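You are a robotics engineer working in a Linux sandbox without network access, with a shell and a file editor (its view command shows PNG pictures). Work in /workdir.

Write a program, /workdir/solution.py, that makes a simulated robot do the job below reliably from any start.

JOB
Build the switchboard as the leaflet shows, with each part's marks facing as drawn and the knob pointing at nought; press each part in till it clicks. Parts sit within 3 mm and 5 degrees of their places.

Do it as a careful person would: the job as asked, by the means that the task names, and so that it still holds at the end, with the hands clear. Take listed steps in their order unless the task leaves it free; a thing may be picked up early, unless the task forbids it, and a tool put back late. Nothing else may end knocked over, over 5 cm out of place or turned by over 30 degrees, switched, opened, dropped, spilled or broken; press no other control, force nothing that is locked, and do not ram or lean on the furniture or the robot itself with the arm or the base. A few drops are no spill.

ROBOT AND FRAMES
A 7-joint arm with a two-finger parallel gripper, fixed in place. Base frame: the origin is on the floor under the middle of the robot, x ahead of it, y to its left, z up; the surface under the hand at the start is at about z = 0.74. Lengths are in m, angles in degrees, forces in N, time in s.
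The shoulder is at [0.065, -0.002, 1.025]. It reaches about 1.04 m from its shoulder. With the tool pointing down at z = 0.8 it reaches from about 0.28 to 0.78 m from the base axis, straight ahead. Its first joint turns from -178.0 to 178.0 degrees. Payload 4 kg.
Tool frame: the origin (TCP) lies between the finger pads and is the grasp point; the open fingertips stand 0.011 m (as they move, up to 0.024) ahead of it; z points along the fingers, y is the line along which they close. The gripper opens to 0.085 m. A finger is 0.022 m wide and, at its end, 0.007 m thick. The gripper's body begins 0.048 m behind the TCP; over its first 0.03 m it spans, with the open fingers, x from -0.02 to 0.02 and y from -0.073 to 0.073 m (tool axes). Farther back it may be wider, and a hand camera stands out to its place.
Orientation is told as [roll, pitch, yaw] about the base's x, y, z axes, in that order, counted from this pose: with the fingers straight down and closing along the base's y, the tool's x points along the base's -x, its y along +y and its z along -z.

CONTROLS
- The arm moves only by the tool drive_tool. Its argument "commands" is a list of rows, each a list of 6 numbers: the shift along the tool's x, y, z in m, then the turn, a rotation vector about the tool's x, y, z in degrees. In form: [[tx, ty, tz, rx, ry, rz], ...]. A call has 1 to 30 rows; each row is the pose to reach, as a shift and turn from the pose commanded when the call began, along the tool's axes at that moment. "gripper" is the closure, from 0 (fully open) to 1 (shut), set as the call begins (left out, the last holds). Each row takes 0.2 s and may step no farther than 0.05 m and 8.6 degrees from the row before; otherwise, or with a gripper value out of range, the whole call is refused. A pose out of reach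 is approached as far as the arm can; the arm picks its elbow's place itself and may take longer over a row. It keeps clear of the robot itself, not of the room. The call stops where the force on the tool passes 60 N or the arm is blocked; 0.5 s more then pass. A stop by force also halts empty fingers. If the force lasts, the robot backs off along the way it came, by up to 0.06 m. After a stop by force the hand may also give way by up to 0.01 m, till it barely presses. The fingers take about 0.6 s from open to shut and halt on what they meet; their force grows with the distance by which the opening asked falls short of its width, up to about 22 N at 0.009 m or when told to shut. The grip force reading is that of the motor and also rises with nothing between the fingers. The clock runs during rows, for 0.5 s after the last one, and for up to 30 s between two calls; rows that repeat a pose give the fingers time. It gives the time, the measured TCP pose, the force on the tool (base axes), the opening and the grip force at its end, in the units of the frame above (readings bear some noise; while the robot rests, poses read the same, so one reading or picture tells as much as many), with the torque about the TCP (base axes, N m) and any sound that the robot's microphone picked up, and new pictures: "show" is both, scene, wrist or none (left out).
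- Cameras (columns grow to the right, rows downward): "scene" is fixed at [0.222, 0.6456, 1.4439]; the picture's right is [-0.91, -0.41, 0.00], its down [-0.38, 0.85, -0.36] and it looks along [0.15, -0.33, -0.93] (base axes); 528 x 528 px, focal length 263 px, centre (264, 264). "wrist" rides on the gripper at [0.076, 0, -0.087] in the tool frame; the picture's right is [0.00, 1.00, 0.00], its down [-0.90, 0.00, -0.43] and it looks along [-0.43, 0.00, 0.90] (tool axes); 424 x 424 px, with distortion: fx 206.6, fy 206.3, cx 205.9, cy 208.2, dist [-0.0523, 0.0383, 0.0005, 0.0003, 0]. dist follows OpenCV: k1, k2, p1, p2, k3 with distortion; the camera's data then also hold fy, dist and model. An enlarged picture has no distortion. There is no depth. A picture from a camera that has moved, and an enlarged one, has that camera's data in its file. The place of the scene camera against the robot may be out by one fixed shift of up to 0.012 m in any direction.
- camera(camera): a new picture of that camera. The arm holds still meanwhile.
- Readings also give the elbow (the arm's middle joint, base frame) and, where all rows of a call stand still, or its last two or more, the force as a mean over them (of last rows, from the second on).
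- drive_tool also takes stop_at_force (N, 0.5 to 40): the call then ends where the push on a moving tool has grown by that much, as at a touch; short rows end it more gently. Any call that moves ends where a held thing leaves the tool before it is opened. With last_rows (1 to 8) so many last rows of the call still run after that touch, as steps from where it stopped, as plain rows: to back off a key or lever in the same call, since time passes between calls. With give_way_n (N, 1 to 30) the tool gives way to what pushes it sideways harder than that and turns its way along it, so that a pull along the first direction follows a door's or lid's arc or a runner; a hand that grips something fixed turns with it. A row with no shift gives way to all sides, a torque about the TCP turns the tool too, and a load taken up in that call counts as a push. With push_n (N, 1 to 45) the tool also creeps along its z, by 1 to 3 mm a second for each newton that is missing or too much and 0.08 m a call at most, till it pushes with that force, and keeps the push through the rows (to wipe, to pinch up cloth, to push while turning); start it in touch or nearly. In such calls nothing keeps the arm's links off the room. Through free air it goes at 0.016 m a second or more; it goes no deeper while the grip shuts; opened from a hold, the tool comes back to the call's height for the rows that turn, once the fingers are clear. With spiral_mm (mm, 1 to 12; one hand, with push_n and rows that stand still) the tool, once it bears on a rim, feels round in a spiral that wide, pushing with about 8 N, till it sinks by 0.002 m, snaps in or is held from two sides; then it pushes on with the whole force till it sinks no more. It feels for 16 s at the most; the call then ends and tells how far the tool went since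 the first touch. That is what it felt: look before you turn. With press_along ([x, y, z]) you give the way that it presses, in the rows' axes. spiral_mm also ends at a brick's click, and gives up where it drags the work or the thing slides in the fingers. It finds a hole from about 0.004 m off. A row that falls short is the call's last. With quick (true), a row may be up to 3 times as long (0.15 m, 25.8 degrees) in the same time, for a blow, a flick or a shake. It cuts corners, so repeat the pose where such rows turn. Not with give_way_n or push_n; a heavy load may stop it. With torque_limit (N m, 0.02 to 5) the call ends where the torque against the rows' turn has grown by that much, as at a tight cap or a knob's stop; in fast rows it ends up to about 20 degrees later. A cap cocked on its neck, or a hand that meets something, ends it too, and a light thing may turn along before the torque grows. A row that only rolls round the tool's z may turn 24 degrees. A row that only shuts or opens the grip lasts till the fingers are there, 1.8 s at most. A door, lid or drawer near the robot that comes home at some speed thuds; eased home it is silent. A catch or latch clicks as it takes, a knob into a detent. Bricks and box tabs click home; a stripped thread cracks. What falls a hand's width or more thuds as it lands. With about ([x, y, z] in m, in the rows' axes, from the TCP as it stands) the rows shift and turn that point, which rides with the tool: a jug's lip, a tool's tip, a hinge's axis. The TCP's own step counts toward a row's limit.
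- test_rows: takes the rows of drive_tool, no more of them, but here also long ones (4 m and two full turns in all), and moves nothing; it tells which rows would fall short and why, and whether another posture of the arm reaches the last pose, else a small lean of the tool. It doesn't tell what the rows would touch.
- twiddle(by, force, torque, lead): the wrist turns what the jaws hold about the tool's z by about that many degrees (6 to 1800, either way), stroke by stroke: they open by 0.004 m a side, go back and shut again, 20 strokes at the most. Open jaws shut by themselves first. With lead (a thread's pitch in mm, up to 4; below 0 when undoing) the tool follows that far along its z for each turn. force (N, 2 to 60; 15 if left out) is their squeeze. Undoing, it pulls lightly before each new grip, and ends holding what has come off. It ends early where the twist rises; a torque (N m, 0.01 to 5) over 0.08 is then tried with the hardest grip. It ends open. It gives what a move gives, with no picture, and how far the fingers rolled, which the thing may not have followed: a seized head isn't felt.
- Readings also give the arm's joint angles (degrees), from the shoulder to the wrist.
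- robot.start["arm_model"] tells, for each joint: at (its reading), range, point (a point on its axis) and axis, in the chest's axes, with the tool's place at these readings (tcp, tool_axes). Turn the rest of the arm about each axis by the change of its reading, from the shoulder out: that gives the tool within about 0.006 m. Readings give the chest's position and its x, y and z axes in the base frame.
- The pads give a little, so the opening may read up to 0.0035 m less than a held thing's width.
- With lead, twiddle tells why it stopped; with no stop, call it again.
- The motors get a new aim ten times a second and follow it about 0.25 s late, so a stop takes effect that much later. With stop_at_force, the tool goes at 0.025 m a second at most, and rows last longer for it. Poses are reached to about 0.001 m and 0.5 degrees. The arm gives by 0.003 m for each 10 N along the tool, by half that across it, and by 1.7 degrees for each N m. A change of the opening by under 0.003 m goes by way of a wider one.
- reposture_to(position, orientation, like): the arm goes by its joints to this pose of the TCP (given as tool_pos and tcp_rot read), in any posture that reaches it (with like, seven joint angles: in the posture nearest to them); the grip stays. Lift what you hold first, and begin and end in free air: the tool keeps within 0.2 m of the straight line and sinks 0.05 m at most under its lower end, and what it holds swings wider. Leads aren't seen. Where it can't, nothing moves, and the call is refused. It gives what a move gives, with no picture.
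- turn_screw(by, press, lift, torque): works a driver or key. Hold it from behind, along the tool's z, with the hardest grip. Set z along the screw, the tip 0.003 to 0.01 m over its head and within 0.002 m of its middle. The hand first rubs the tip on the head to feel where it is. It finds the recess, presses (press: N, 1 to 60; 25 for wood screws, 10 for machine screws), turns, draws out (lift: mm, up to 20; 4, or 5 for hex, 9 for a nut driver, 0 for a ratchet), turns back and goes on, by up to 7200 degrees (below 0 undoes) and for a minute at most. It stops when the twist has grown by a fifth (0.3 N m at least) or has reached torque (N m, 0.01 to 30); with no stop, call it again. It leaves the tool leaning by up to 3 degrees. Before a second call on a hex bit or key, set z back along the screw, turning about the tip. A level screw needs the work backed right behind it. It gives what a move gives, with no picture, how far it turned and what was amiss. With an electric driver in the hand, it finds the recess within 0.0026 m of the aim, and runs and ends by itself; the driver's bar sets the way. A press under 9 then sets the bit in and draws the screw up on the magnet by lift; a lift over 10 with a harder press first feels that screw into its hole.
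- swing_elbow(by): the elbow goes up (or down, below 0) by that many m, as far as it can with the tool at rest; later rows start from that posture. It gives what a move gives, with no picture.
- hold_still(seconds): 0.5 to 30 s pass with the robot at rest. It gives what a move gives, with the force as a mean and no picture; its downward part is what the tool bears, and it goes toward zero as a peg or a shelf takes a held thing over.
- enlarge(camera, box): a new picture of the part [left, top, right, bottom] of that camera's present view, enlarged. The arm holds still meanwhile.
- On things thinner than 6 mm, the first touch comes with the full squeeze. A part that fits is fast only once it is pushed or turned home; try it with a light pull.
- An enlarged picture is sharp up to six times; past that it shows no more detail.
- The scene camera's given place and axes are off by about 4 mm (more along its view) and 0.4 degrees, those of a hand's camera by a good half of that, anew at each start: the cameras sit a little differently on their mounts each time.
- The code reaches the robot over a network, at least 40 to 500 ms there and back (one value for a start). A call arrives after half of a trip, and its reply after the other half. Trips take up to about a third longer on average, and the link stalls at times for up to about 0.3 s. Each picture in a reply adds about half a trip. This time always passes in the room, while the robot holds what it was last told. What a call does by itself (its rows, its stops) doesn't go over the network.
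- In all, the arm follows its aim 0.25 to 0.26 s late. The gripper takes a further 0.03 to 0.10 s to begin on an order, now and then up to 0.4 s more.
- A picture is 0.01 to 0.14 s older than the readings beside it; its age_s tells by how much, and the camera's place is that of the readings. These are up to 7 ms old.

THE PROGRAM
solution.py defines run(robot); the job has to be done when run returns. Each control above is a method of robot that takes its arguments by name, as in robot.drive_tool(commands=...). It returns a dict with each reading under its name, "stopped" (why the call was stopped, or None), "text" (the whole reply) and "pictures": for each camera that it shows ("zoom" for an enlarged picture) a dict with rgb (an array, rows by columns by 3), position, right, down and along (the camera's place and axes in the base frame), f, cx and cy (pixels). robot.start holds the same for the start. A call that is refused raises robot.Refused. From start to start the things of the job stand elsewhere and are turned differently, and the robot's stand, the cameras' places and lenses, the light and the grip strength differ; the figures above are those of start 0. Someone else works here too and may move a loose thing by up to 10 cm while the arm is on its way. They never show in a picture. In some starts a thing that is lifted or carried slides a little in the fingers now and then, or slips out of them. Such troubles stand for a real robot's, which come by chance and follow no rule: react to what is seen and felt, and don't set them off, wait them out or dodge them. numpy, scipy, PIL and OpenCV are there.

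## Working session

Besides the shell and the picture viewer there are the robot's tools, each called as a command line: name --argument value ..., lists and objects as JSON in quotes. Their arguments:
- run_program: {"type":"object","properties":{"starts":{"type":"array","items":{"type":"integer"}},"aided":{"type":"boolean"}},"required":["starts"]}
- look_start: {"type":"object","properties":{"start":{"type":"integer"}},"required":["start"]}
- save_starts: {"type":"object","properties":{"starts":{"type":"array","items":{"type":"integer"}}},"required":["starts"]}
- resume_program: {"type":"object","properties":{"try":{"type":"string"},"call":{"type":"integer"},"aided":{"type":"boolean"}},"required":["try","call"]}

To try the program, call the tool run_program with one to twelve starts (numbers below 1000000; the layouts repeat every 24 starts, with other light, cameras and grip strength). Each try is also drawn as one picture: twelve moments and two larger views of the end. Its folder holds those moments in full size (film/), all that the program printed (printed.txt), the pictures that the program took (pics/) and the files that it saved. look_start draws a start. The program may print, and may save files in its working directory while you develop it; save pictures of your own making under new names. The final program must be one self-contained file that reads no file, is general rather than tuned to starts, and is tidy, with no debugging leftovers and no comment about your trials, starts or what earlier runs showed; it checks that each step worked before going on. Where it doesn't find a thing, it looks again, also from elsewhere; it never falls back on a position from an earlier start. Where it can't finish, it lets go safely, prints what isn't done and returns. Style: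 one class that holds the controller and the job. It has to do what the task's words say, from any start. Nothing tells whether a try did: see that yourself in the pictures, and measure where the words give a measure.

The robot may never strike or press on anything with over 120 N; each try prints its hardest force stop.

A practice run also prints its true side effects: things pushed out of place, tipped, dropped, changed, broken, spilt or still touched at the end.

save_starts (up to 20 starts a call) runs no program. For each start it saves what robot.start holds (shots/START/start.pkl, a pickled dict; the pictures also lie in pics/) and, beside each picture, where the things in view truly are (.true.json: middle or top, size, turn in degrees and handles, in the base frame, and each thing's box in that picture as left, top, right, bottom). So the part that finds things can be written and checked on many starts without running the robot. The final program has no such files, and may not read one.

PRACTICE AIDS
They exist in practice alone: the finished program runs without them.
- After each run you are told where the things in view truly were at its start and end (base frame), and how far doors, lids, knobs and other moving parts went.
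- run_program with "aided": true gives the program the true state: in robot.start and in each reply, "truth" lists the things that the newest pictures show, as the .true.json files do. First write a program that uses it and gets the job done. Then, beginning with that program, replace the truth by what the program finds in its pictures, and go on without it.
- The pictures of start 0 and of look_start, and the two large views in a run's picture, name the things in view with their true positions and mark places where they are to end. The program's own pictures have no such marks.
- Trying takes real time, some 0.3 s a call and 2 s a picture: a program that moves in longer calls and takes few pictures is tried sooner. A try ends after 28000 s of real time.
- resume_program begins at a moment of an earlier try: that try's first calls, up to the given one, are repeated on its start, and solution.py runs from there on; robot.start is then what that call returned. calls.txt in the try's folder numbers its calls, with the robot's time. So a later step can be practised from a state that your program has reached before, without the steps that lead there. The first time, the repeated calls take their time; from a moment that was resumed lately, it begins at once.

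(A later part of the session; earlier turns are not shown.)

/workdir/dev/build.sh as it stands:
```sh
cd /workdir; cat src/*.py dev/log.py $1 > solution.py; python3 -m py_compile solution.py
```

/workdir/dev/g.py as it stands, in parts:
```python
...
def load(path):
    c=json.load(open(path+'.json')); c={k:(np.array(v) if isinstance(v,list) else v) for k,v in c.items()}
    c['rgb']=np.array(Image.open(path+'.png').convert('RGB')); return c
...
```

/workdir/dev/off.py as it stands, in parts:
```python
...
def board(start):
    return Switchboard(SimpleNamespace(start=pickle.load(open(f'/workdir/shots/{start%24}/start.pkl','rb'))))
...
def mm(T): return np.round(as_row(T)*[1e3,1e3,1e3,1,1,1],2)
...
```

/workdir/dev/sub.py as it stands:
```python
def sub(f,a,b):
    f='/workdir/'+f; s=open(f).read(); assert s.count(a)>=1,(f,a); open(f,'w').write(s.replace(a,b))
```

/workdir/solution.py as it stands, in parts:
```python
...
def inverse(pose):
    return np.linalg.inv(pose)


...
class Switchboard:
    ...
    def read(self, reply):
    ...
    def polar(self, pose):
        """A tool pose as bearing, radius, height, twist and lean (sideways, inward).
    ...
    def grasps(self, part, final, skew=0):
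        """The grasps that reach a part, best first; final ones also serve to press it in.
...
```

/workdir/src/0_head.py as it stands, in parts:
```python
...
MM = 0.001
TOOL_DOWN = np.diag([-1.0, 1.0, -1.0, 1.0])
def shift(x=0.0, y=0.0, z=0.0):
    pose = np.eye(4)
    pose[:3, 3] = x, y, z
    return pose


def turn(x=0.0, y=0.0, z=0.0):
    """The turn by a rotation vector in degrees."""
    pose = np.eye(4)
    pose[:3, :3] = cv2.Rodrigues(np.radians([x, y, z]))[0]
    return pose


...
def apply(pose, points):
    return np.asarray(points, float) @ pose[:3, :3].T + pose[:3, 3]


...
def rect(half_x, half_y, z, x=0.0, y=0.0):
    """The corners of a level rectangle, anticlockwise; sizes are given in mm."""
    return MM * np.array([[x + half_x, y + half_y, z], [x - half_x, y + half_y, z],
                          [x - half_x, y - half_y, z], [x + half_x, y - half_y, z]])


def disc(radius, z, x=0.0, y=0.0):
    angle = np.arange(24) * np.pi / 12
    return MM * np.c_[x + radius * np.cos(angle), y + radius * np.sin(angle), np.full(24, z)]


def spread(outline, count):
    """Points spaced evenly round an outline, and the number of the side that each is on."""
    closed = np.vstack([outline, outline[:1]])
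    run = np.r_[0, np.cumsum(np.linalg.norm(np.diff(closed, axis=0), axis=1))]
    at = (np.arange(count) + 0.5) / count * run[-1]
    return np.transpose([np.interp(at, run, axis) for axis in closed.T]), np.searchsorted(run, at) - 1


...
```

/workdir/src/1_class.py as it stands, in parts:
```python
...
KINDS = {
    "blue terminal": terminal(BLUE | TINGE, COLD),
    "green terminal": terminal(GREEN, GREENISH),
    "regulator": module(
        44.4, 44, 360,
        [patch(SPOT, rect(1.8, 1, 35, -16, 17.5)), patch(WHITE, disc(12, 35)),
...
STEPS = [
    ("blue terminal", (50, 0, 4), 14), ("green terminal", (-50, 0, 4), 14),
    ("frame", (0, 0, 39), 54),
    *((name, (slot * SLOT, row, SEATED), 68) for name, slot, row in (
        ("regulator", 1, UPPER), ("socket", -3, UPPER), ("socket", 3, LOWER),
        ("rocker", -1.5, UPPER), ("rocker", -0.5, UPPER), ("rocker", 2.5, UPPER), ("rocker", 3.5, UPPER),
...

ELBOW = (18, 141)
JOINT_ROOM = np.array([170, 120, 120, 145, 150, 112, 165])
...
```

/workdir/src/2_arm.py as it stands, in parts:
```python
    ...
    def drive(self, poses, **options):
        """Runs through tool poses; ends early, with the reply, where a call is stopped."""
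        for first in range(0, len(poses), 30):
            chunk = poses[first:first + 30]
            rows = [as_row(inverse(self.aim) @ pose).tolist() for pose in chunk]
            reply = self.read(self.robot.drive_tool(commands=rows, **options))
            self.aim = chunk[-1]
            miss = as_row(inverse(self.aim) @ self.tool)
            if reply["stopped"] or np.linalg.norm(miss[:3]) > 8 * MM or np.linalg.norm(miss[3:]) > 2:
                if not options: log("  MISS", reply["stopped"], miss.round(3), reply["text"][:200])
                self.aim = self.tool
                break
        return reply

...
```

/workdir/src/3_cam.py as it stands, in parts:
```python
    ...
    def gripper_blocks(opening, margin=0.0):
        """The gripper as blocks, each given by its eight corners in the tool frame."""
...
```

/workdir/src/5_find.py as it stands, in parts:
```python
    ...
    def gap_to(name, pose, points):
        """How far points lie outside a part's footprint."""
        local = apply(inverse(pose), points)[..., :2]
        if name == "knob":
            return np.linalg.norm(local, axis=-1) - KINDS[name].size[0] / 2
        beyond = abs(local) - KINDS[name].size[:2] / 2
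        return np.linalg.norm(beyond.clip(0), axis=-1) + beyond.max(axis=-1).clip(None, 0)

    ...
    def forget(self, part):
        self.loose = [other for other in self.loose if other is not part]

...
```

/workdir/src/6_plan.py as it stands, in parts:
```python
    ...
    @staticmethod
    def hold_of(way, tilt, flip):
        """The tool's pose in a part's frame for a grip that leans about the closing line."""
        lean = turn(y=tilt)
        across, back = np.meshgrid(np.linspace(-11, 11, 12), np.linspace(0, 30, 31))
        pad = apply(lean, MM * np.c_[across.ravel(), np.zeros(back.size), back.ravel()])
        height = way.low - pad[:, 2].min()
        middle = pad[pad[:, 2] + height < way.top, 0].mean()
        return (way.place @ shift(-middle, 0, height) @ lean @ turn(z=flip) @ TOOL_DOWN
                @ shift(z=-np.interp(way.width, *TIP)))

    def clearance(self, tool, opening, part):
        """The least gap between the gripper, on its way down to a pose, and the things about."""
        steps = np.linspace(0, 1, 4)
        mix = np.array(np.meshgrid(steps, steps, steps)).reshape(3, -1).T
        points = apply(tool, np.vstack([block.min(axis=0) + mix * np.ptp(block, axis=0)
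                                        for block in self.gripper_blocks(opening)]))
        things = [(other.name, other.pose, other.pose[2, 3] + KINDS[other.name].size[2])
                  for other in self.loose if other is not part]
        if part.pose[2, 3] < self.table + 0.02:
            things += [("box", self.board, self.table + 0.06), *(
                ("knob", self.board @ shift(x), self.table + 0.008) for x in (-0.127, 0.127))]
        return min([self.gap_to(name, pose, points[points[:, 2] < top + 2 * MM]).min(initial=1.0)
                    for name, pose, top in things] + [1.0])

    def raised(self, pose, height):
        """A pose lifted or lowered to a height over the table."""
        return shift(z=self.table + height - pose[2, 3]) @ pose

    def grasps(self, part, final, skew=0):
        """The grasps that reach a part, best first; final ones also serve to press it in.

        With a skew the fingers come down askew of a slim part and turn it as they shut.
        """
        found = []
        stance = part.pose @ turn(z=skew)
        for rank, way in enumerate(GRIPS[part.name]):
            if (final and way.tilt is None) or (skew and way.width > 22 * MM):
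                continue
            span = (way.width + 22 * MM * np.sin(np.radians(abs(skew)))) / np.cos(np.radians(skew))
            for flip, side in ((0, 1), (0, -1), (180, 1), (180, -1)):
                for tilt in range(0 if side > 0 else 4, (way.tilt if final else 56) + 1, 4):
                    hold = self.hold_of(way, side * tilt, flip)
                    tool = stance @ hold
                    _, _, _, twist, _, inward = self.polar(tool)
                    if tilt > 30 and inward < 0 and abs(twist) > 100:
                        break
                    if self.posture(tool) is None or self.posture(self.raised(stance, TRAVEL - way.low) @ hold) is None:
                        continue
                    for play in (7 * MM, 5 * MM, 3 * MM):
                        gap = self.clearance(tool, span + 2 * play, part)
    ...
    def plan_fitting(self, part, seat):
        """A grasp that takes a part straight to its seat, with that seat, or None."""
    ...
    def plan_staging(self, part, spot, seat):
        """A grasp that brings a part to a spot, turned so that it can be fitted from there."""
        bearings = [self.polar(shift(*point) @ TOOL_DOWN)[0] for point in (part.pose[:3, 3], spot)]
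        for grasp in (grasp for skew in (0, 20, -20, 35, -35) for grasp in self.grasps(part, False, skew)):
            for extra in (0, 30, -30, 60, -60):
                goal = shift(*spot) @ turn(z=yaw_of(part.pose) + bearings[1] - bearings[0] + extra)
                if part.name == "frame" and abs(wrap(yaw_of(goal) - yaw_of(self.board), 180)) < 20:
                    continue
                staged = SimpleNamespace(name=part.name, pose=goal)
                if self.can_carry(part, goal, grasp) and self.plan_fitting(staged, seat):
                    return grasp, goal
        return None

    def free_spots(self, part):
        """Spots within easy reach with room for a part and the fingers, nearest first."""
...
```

run_program --starts '[51,36,28]'

```text
start 51: the program ran to its end; ended at 852 s after 510 calls; force stops 0; side effects: none; picture: runs/022_start51/film.png
truly, at the start (base frame, m): green earth terminal middle [0.767, -0.197, 0.748], turned -134.0 degrees; blue neutral terminal middle [0.72, -0.314, 0.748], turned 76.0 degrees; grid frame middle [0.786, 0.179, 0.745], turned 97.0 degrees; socket module middle [0.854, -0.07, 0.757], turned 160.0 degrees; rocker switch middle [0.511, 0.018, 0.759], turned -106.0 degrees; rocker switch middle [0.596, 0.112, 0.759], turned -104.0 degrees; fan regulator middle [0.492, -0.044, 0.762], turned 21.0 degrees; rocker switch middle [0.625, 0.052, 0.759], turned -75.0 degrees; rocker switch middle [0.361, 0.052, 0.759], turned 43.0 degrees; fuse module middle [0.396, 0.158, 0.757], turned -152.0 degrees; red indicator middle [0.543, -0.418, 0.759], turned -13.0 degrees; bell push middle [0.38, -0.279, 0.76], turned -109.0 degrees; usb module middle [0.468, -0.442, 0.757], turned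 92.0 degrees; usb module middle [0.474, -0.208, 0.757], turned -142.0 degrees; rocker switch middle [0.4, -0.054, 0.759], turned -24.0 degrees; socket module middle [0.479, -0.284, 0.757], turned -50.0 degrees
truly, at the end (base frame, m): grid frame middle [0.645, -0.15, 0.784], turned -90.0 degrees; socket module middle [0.607, -0.218, 0.781], turned -90.0 degrees; rocker switch middle [0.682, -0.207, 0.783], turned -90.0 degrees; rocker switch middle [0.682, -0.229, 0.783], turned -90.0 degrees; fan regulator middle [0.682, -0.173, 0.786], turned -90.0 degrees; rocker switch middle [0.607, -0.184, 0.783], turned -90.0 degrees; rocker switch middle [0.682, -0.117, 0.783], turned -90.0 degrees; fuse module middle [0.607, -0.072, 0.781], turned 90.0 degrees; red indicator middle [0.607, -0.094, 0.782], turned 90.0 degrees; bell push middle [0.607, -0.117, 0.783], turned -90.0 degrees; usb module middle [0.607, -0.139, 0.781], turned -91.0 degrees; usb module middle [0.607, -0.162, 0.781], turned -90.0 degrees; rocker switch middle [0.682, -0.139, 0.783], turned -90.0 degrees; socket module middle [0.682, -0.083, 0.781], turned -90.0 degrees; regulator knob middle [0.682, -0.173, 0.807], turned -90.0 degrees; fuse carrier middle [0.608, -0.071, 0.798], turned 90.0 degrees

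start 36: the program ran to its end; ended at 679 s after 363 calls; force stops 0; side effects: none; picture: runs/022_start36/film.png
truly, at the start (base frame, m): green earth terminal middle [0.475, -0.229, 0.748], turned -79.0 degrees; blue neutral terminal middle [0.406, 0.072, 0.748], turned -73.0 degrees; grid frame middle [0.792, 0.136, 0.745], turned -75.0 degrees; socket module middle [0.375, -0.08, 0.757], turned 87.0 degrees; rocker switch middle [0.561, 0.06, 0.759], turned -106.0 degrees; rocker switch middle [0.608, -0.002, 0.759], turned -83.0 degrees; fan regulator middle [0.628, 0.177, 0.762], turned 4.0 degrees; rocker switch middle [0.672, -0.029, 0.759], turned 92.0 degrees; rocker switch middle [0.548, 0.141, 0.759], turned 151.0 degrees; fuse module middle [0.484, -0.079, 0.757], turned -63.0 degrees; red indicator middle [0.512, -0.145, 0.759], turned 151.0 degrees; bell push middle [0.462, -0.304, 0.76], turned 129.0 degrees; usb module middle [0.638, -0.546, 0.757], turned 96.0 degrees; usb module middle [0.652, -0.474, 0.757], turned -168.0 degrees; rocker switch middle [0.627, 0.07, 0.759], turned -37.0 degrees; socket module middle [0.612, -0.396, 0.757], turned 64.0 degrees
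truly, at the end (base frame, m): grid frame middle [0.645, -0.2, 0.784], turned -90.0 degrees; socket module middle [0.682, -0.133, 0.781], turned -90.0 degrees; rocker switch middle [0.682, -0.166, 0.783], turned -90.0 degrees; rocker switch middle [0.683, -0.256, 0.783], turned -90.0 degrees; fan regulator middle [0.682, -0.223, 0.786], turned -90.0 degrees; rocker switch middle [0.607, -0.234, 0.783], turned -90.0 degrees; rocker switch middle [0.682, -0.189, 0.783], turned -90.0 degrees; fuse module middle [0.607, -0.122, 0.781], turned -89.0 degrees; red indicator middle [0.607, -0.144, 0.782], turned 90.0 degrees; bell push middle [0.607, -0.167, 0.783], turned 90.0 degrees; usb module middle [0.607, -0.189, 0.781], turned -90.0 degrees; usb module middle [0.607, -0.212, 0.781], turned -90.0 degrees; rocker switch middle [0.683, -0.279, 0.783], turned -90.0 degrees; socket module middle [0.608, -0.268, 0.781], turned -90.0 degrees; regulator knob middle [0.528, -0.492, 0.748], turned 48.0 degrees; fuse carrier middle [0.58, -0.329, 0.752], turned -83.0 degrees
the fuse carrier is out of reach

start 28: the program ran to its end; ended at 872 s after 441 calls; force stops 0; side effects: none; picture: runs/022_start28/film.png
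truly, at the start (base frame, m): green earth terminal middle [0.515, -0.117, 0.748], turned 39.0 degrees; blue neutral terminal middle [0.645, 0.221, 0.748], turned 25.0 degrees; grid frame middle [0.895, 0.126, 0.745], turned -173.0 degrees; socket module middle [0.563, 0.16, 0.757], turned 8.0 degrees; rocker switch middle [0.728, 0.051, 0.759], turned 87.0 degrees; rocker switch middle [0.523, -0.017, 0.759], turned -102.0 degrees; fan regulator middle [0.436, -0.099, 0.762], turned -179.0 degrees; rocker switch middle [0.638, 0.058, 0.759], turned -60.0 degrees; rocker switch middle [0.542, 0.063, 0.759], turned 162.0 degrees; fuse module middle [0.607, 0.318, 0.757], turned 34.0 degrees; red indicator middle [0.518, -0.425, 0.759], turned -176.0 degrees; bell push middle [0.789, -0.075, 0.76], turned -56.0 degrees; usb module middle [0.464, -0.298, 0.757], turned -49.0 degrees; usb module middle [0.517, -0.199, 0.757], turned -166.0 degrees; rocker switch middle [0.378, 0.065, 0.759], turned -86.0 degrees; socket module middle [0.621, -0.394, 0.757], turned -98.0 degrees
truly, at the end (base frame, m): grid frame middle [0.645, -0.15, 0.784], turned -90.0 degrees; socket module middle [0.607, -0.218, 0.781], turned -90.0 degrees; rocker switch middle [0.607, -0.184, 0.783], turned -90.0 degrees; rocker switch middle [0.682, -0.139, 0.783], turned -90.0 degrees; fan regulator middle [0.682, -0.173, 0.786], turned -90.0 degrees; rocker switch middle [0.682, -0.229, 0.783], turned -90.0 degrees; rocker switch middle [0.682, -0.207, 0.783], turned -90.0 degrees; fuse module middle [0.607, -0.071, 0.781], turned -90.0 degrees; red indicator middle [0.607, -0.094, 0.782], turned -90.0 degrees; bell push middle [0.607, -0.116, 0.783], turned -90.0 degrees; usb module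 middle [0.607, -0.139, 0.781], turned -90.0 degrees; usb module middle [0.607, -0.161, 0.781], turned -90.0 degrees; rocker switch middle [0.682, -0.117, 0.783], turned -90.0 degrees; socket module middle [0.682, -0.083, 0.781], turned -90.0 degrees; regulator knob middle [0.682, -0.173, 0.807], turned -90.0 degrees; fuse carrier middle [0.608, -0.072, 0.797], turned -90.0 degrees
```

```bash
cd /workdir; cp solution.py dev/sol_022.py; python3 dev/ls.py runs/022_*; cat >> dev/off.py <<'E'
def load_state(d):
    s=board(int(d.rstrip('/').split('start')[-1])); vars(s).update(pickle.load(open(d+'/state.pkl','rb')))
    for p in s.loose: p.confirmed=True
    return s
E
cat > dev/t.py <<'E'
exec(open('dev/off.py').read())
s=load_state('runs/022_start36'); name='fuse carrier'
print([(p.name[:6],round(p.score,2),mm(inverse(s.board)@p.pose)[[0,1,5]].round().tolist()) for p in s.loose if p.name in ('fuse carrier','knob','cover')])
s.loose=[p for p in s.loose if p.name in ('fuse carrier','knob','cover')]
part=max([p for p in s.loose if p.name==name],key=lambda p:p.score)
for final in (1,0): print([(g.way.width,s.polar(part.pose@g.hold)[3:].round(),round(g.cost,1)) for g in s.grasps(part,final)])
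E
python3 dev/t.py; tail -12 runs/022_start36/calls.txt
```

```text
== runs/022_start28
box [644.8 -150.5 739.4 -0.0 -0.0 -90.1
  weak [('socket', 0.59), ('knob', 0.62), ('fuse c', 0.64)] 19
   green terminal 176 | hover failed
 stage [  0.84  -1.61  -0.78 -27.99] frame 0 0.042
   socket 314 0.955 | DOUBT socket 0.59
 stage [  0.81  25.78  10.44 -21.61] cover 0 0.032
    stage [-21.06   0.81  | pre [-0.5 -0.8 0.0 0.0 0.0 -1.7] 0.0909
 stage [ 0.71 45.75  2.87 -2.79] cover 0 0.032
   cover 839 0.726 | DONE
  picks 20 spirals 3
== runs/022_start36
    | MISS None [-4.60000e-02  1.27000e-01  3.80000e-02  3.37000e-01 -1.01000e-01
    | 1.11248e+02] clock: 3.7
box [644.6 -200.3 740.2 0.0 0.0 -89.9
  weak [('rocker', 0.42)] 20
 stage [ 0.71 -3.54  0.    0.  ] frame 0 0.0285
    stage [18.75  0.71  0 | down [-0.5 0.8 1.7 0.4 -0.5 0.2]
   frame 231 0.969 | hand [-0.0 -0.9 -3.4 0.1 0.1 0.1] 0.707
   frame 231 0.969 | touch [0.8 0.2 2.8 0.0 -0.2 0.1] ['snap']
   frame 231 0.969 | touch [0.8 0.2 2.8 0.0 -0.2 0.1] ['snap']
 stage [  0.79 -40.34 -15.54 -18.29] usb 0 0.0446
  picks 23 spirals 0
== runs/022_start51
    | MISS None [-3.00000e-02  1.01000e-01  3.50000e-02  4.05000e-01  0.00000e+00
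    | 1.12848e+02] clock: 3.6
box [644.4 -150.4 739.9 -0.0 -0.0 -90.2
  weak [('green ', 0.64), ('indica', 0.51), ('fuse c', 0.64)] 19
 stage [  0.73 -58.93 -10.28  -6.19] blue terminal 20 0.014
    stage [-25.41   0.73  | grip [-0.1 -0.6 1.4 0.0 0.2 -0.3] 0.0001
   blue terminal 173 | DOUBT green terminal 0.636
 stage [ 0.73 41.14  5.26 -6.02] green terminal -20 0.014
   green terminal 240 | grip [-0.5 0.0 0.4 0.2 0.2 -0.1] -0.0139
 stage [0.7  0.72 0.   0.  ] frame 0 0.0285
 stage [  0.79 -14.79  -5.11 -19.34] socket 0 0.0446
   fuse module 708 | DOUBT fuse carrier 0.643
 stage [ 0.72 38.95  5.03 -6.22] cover 0 0.032
    stage [-32.18   0.72  | DOUBT cover 0.604
   cover 825 0.6 | DONE
  picks 27 spirals 0
[('cover', 0.75, [120.0, 164.0, 175.0]), ('knob', 0.7, [292.0, -118.0, 134.0]), ('fuse c', 1.0, [129.0, -66.0, -173.0])]
[]
[]
352 662.9 s reposture_to
353 663.1 s enlarge
354 665.0 s drive_tool
355 665.9 s reposture_to
356 667.5 s drive_tool
357 669.3 s drive_tool
358 671.2 s drive_tool
359 672.2 s reposture_to
360 672.4 s enlarge
361 676.2 s drive_tool
362 677.4 s drive_tool
363 678.9 s drive_tool
```

```bash
cd /workdir && head -12 runs/022_start36/log.txt | cut -c1-250; cat > dev/p.py <<'E'
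exec(open('dev/sub.py').read())
s=open('src/6_plan.py').read()
a=s.index("    def clearance("); b=s.index("    def raised(")
s=s[:a]+'''    def obstacles(self, part):
        """The things about a part: kind, pose and the height of the top."""
        things = [(other.name, other.pose, other.pose[2, 3] + KINDS[other.name].size[2])
                  for other in self.loose + self.fitted if other is not part]
        if self.gap_to("box", self.board, part.pose[:3, 3]) > 0:
            things.append(("box", self.board, self.table + KINDS["box"].size[2]))
        return things + [("lug", self.board @ shift(x), self.table + 8 * MM) for x in (-0.127, 0.127)]

    def clearance(self, tool, opening, part):
        """The least gap between the gripper, on its way down to a pose, and the things about."""
        steps = np.linspace(0, 1, 4)
        mix = np.array(np.meshgrid(steps, steps, steps)).reshape(3, -1).T
        points = apply(tool, np.vstack([block.min(axis=0) + mix * np.ptp(block, axis=0)
                                        for block in self.gripper_blocks(opening)]))
        return min(self.gap_to(name, pose, points[points[:, 2] < top + 2 * MM]).min(initial=1.0)
                   for name, pose, top in self.obstacles(part))

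'''+s[b:]
s=s.replace('''    def grasps(self, part, final, skew=0):''','''    def grasps(self, part, final, skew=0, aside=0):''')
s=s.replace('''        With a skew the fingers come down askew of a slim part and turn it as they shut.
''','''        With a skew the fingers come down askew of a slim part and turn it as they shut; they may
        also take it aside of its middle (mm).
''')
s=s.replace("self.hold_of(way, side * tilt, flip)","self.hold_of(way, side * tilt, flip, aside * MM)")
s=s.replace("def hold_of(way, tilt, flip):","def hold_of(way, tilt, flip, aside):").replace("shift(-middle, 0, height)","shift(aside - middle, 0, height)")
s=s.replace("for grasp in (grasp for skew in (0, 20, -20, 35, -35) for grasp in self.grasps(part, False, skew)):","for grasp in (grasp for way in AWKWARD for grasp in self.grasps(part, False, *way)):")
open('src/6_plan.py','w').write(s)
sub('src/1_class.py',"ELBOW = (18, 141)","""# Skews (degrees) and offsets (mm) for grips on parts that stand awkwardly.
AWKWARD = ((0, 0), (0, 8), (0, -8), (20, 0), (-20, 0), (35, 0), (-35, 0), (35, 8), (-35, 8), (35, -8), (-35, -8))

ELBOW = (18, 141)""")
sub('src/5_find.py','''        if name == "knob":
''','''        if name in ("knob", "lug"):
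''')
sub('src/5_find.py',"KINDS[name].size[0] / 2\n        beyond","(KINDS[name].size[0] / 2 if name == \"knob\" else 0.012)\n        beyond")
sub('src/2_arm.py','miss.round(3), reply["text"][:200])','" ".join("%.3f" % v for v in miss), " | ".join(l for l in reply["text"].split("\\n") if ":" not in l[:16])[:300], reply["joint angles"])')
E
python3 dev/p.py && sh dev/build.sh && cat > dev/t11.py <<'E'
"""planner coverage: every step of saved states, with the part moved at random by up to 10 cm"""
exec(open('dev/off.py').read())
from multiprocessing import Pool
import time
def gap(s,a,b):
    return min(s.gap_to(p.name,p.pose,apply(q.pose,spread(rect(*KINDS[q.name].size[:2]/2/MM,0),40)[0] if q.name!='knob' else disc(15,0))).min() for p,q in ((a,b),(b,a)))
def job(a):
    d,seed=a; rng=np.random.default_rng(seed); s=load_state(d); out=[]; n=0
    s.loose=[p for p in s.loose if p.score>0.5 or 'term' in p.name]
    for name,place,h in STEPS:
        c=[p for p in s.loose if p.name==name]; seat=s.board@shift(*MM*np.array(place))
        if c:
            p=max(c,key=lambda p:p.score); p0=p.pose
            for _ in range(200*(seed>0)):
                a=rng.uniform(0,7); p.pose=shift(*rng.uniform(.03,.1)*np.array([np.cos(a),np.sin(a)]))@p0@turn(z=rng.uniform(-20,20))
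                loc=apply(inverse(s.board),p.pose[:3,3])
                if s.polar(p.pose@TOOL_DOWN)[1]<0.9 and -0.37<loc[1]<0.24 and all(gap(s,p,o)>0.005 for o in s.loose+[SimpleNamespace(name='box',pose=s.board)] if o is not p): break
                p.pose=p0
            t0=time.time(); pl=s.plan_fitting(p,seat); n+=1
            if pl is None:
                for sp in [apply(s.board,[0,0,.045])] if name=='frame' else s.free_spots(p)[:2]:
                    pl=s.plan_staging(p,sp,seat)
                    if pl: break
            if pl is None or time.time()-t0>12: out.append('%s %d %s %s r%.2f tw%.0f %s near %s %.0fs'%(d[-2:],seed,'FAIL' if pl is None else 'slow',name,*s.polar(p.pose@TOOL_DOWN)[[1,3]],mm(inverse(s.board)@p.pose)[[0,1,5]].round(),[(o.name[:5],int(1e3*gap(s,p,o))) for o in s.loose+[SimpleNamespace(name='box',pose=s.board)] if o is not p and gap(s,p,o)<0.03],time.time()-t0))
            s.forget(p)
        s.fitted.append(SimpleNamespace(name=name,pose=seat))
    return n,out
if __name__=='__main__':
    ds=[d[:-10] for d in sorted(glob.glob(sys.argv[1]+'/state.pkl'))]
    R=Pool(2).map(job,[(d,k) for d in ds for k in range(int(sys.argv[2]),int(sys.argv[3]))],1)
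    print(sum(r[0] for r in R)); print('\n'.join(x for r in R for x in r[1]))
E
time python3 dev/t11.py 'runs/02[12]_*' 0 4
```

```text
  MISS None [-4.60000e-02  1.27000e-01  3.80000e-02  3.37000e-01 -1.01000e-01
  1.11248e+02] clock: 3.7
tool_pos: [0.4872, -0.0015, 1.0985]
tcp_rot: [-0.1, -0.3, 49.2]
contact_force: [-0.6, 0.4, 0.7]
moment: [0.01, 0.02, -0.01]
grip_width: 0.0852
grip_force: 0.1
joint angles: [138.0, -57.2, 6
box [644.6 -200.3 740.2 0.0 0.0 -89.9] [-1.2 -0.2 0.6 -0.1 -0.0 -0.0]
[('socket', 1.0), ('blue t', 0.76), ('regula', 0.98), ('rocker', 0.91), ('fuse m', 0.89), ('rocker', 0.88), ('rocker', 0.88), ('rocker', 0.83), ('indica', 0.76), ('rocker', 0.93), ('frame', 0.82), ('cover', 0.75), ('rocker', 0.42), ('socket', 1.0), (
blue terminal 137 0.758 [11.71  0.35  0.77  5.67  0.    0.  ]
824

real	1m55.537s
user	3m39.762s
sys	0m0.160s
```

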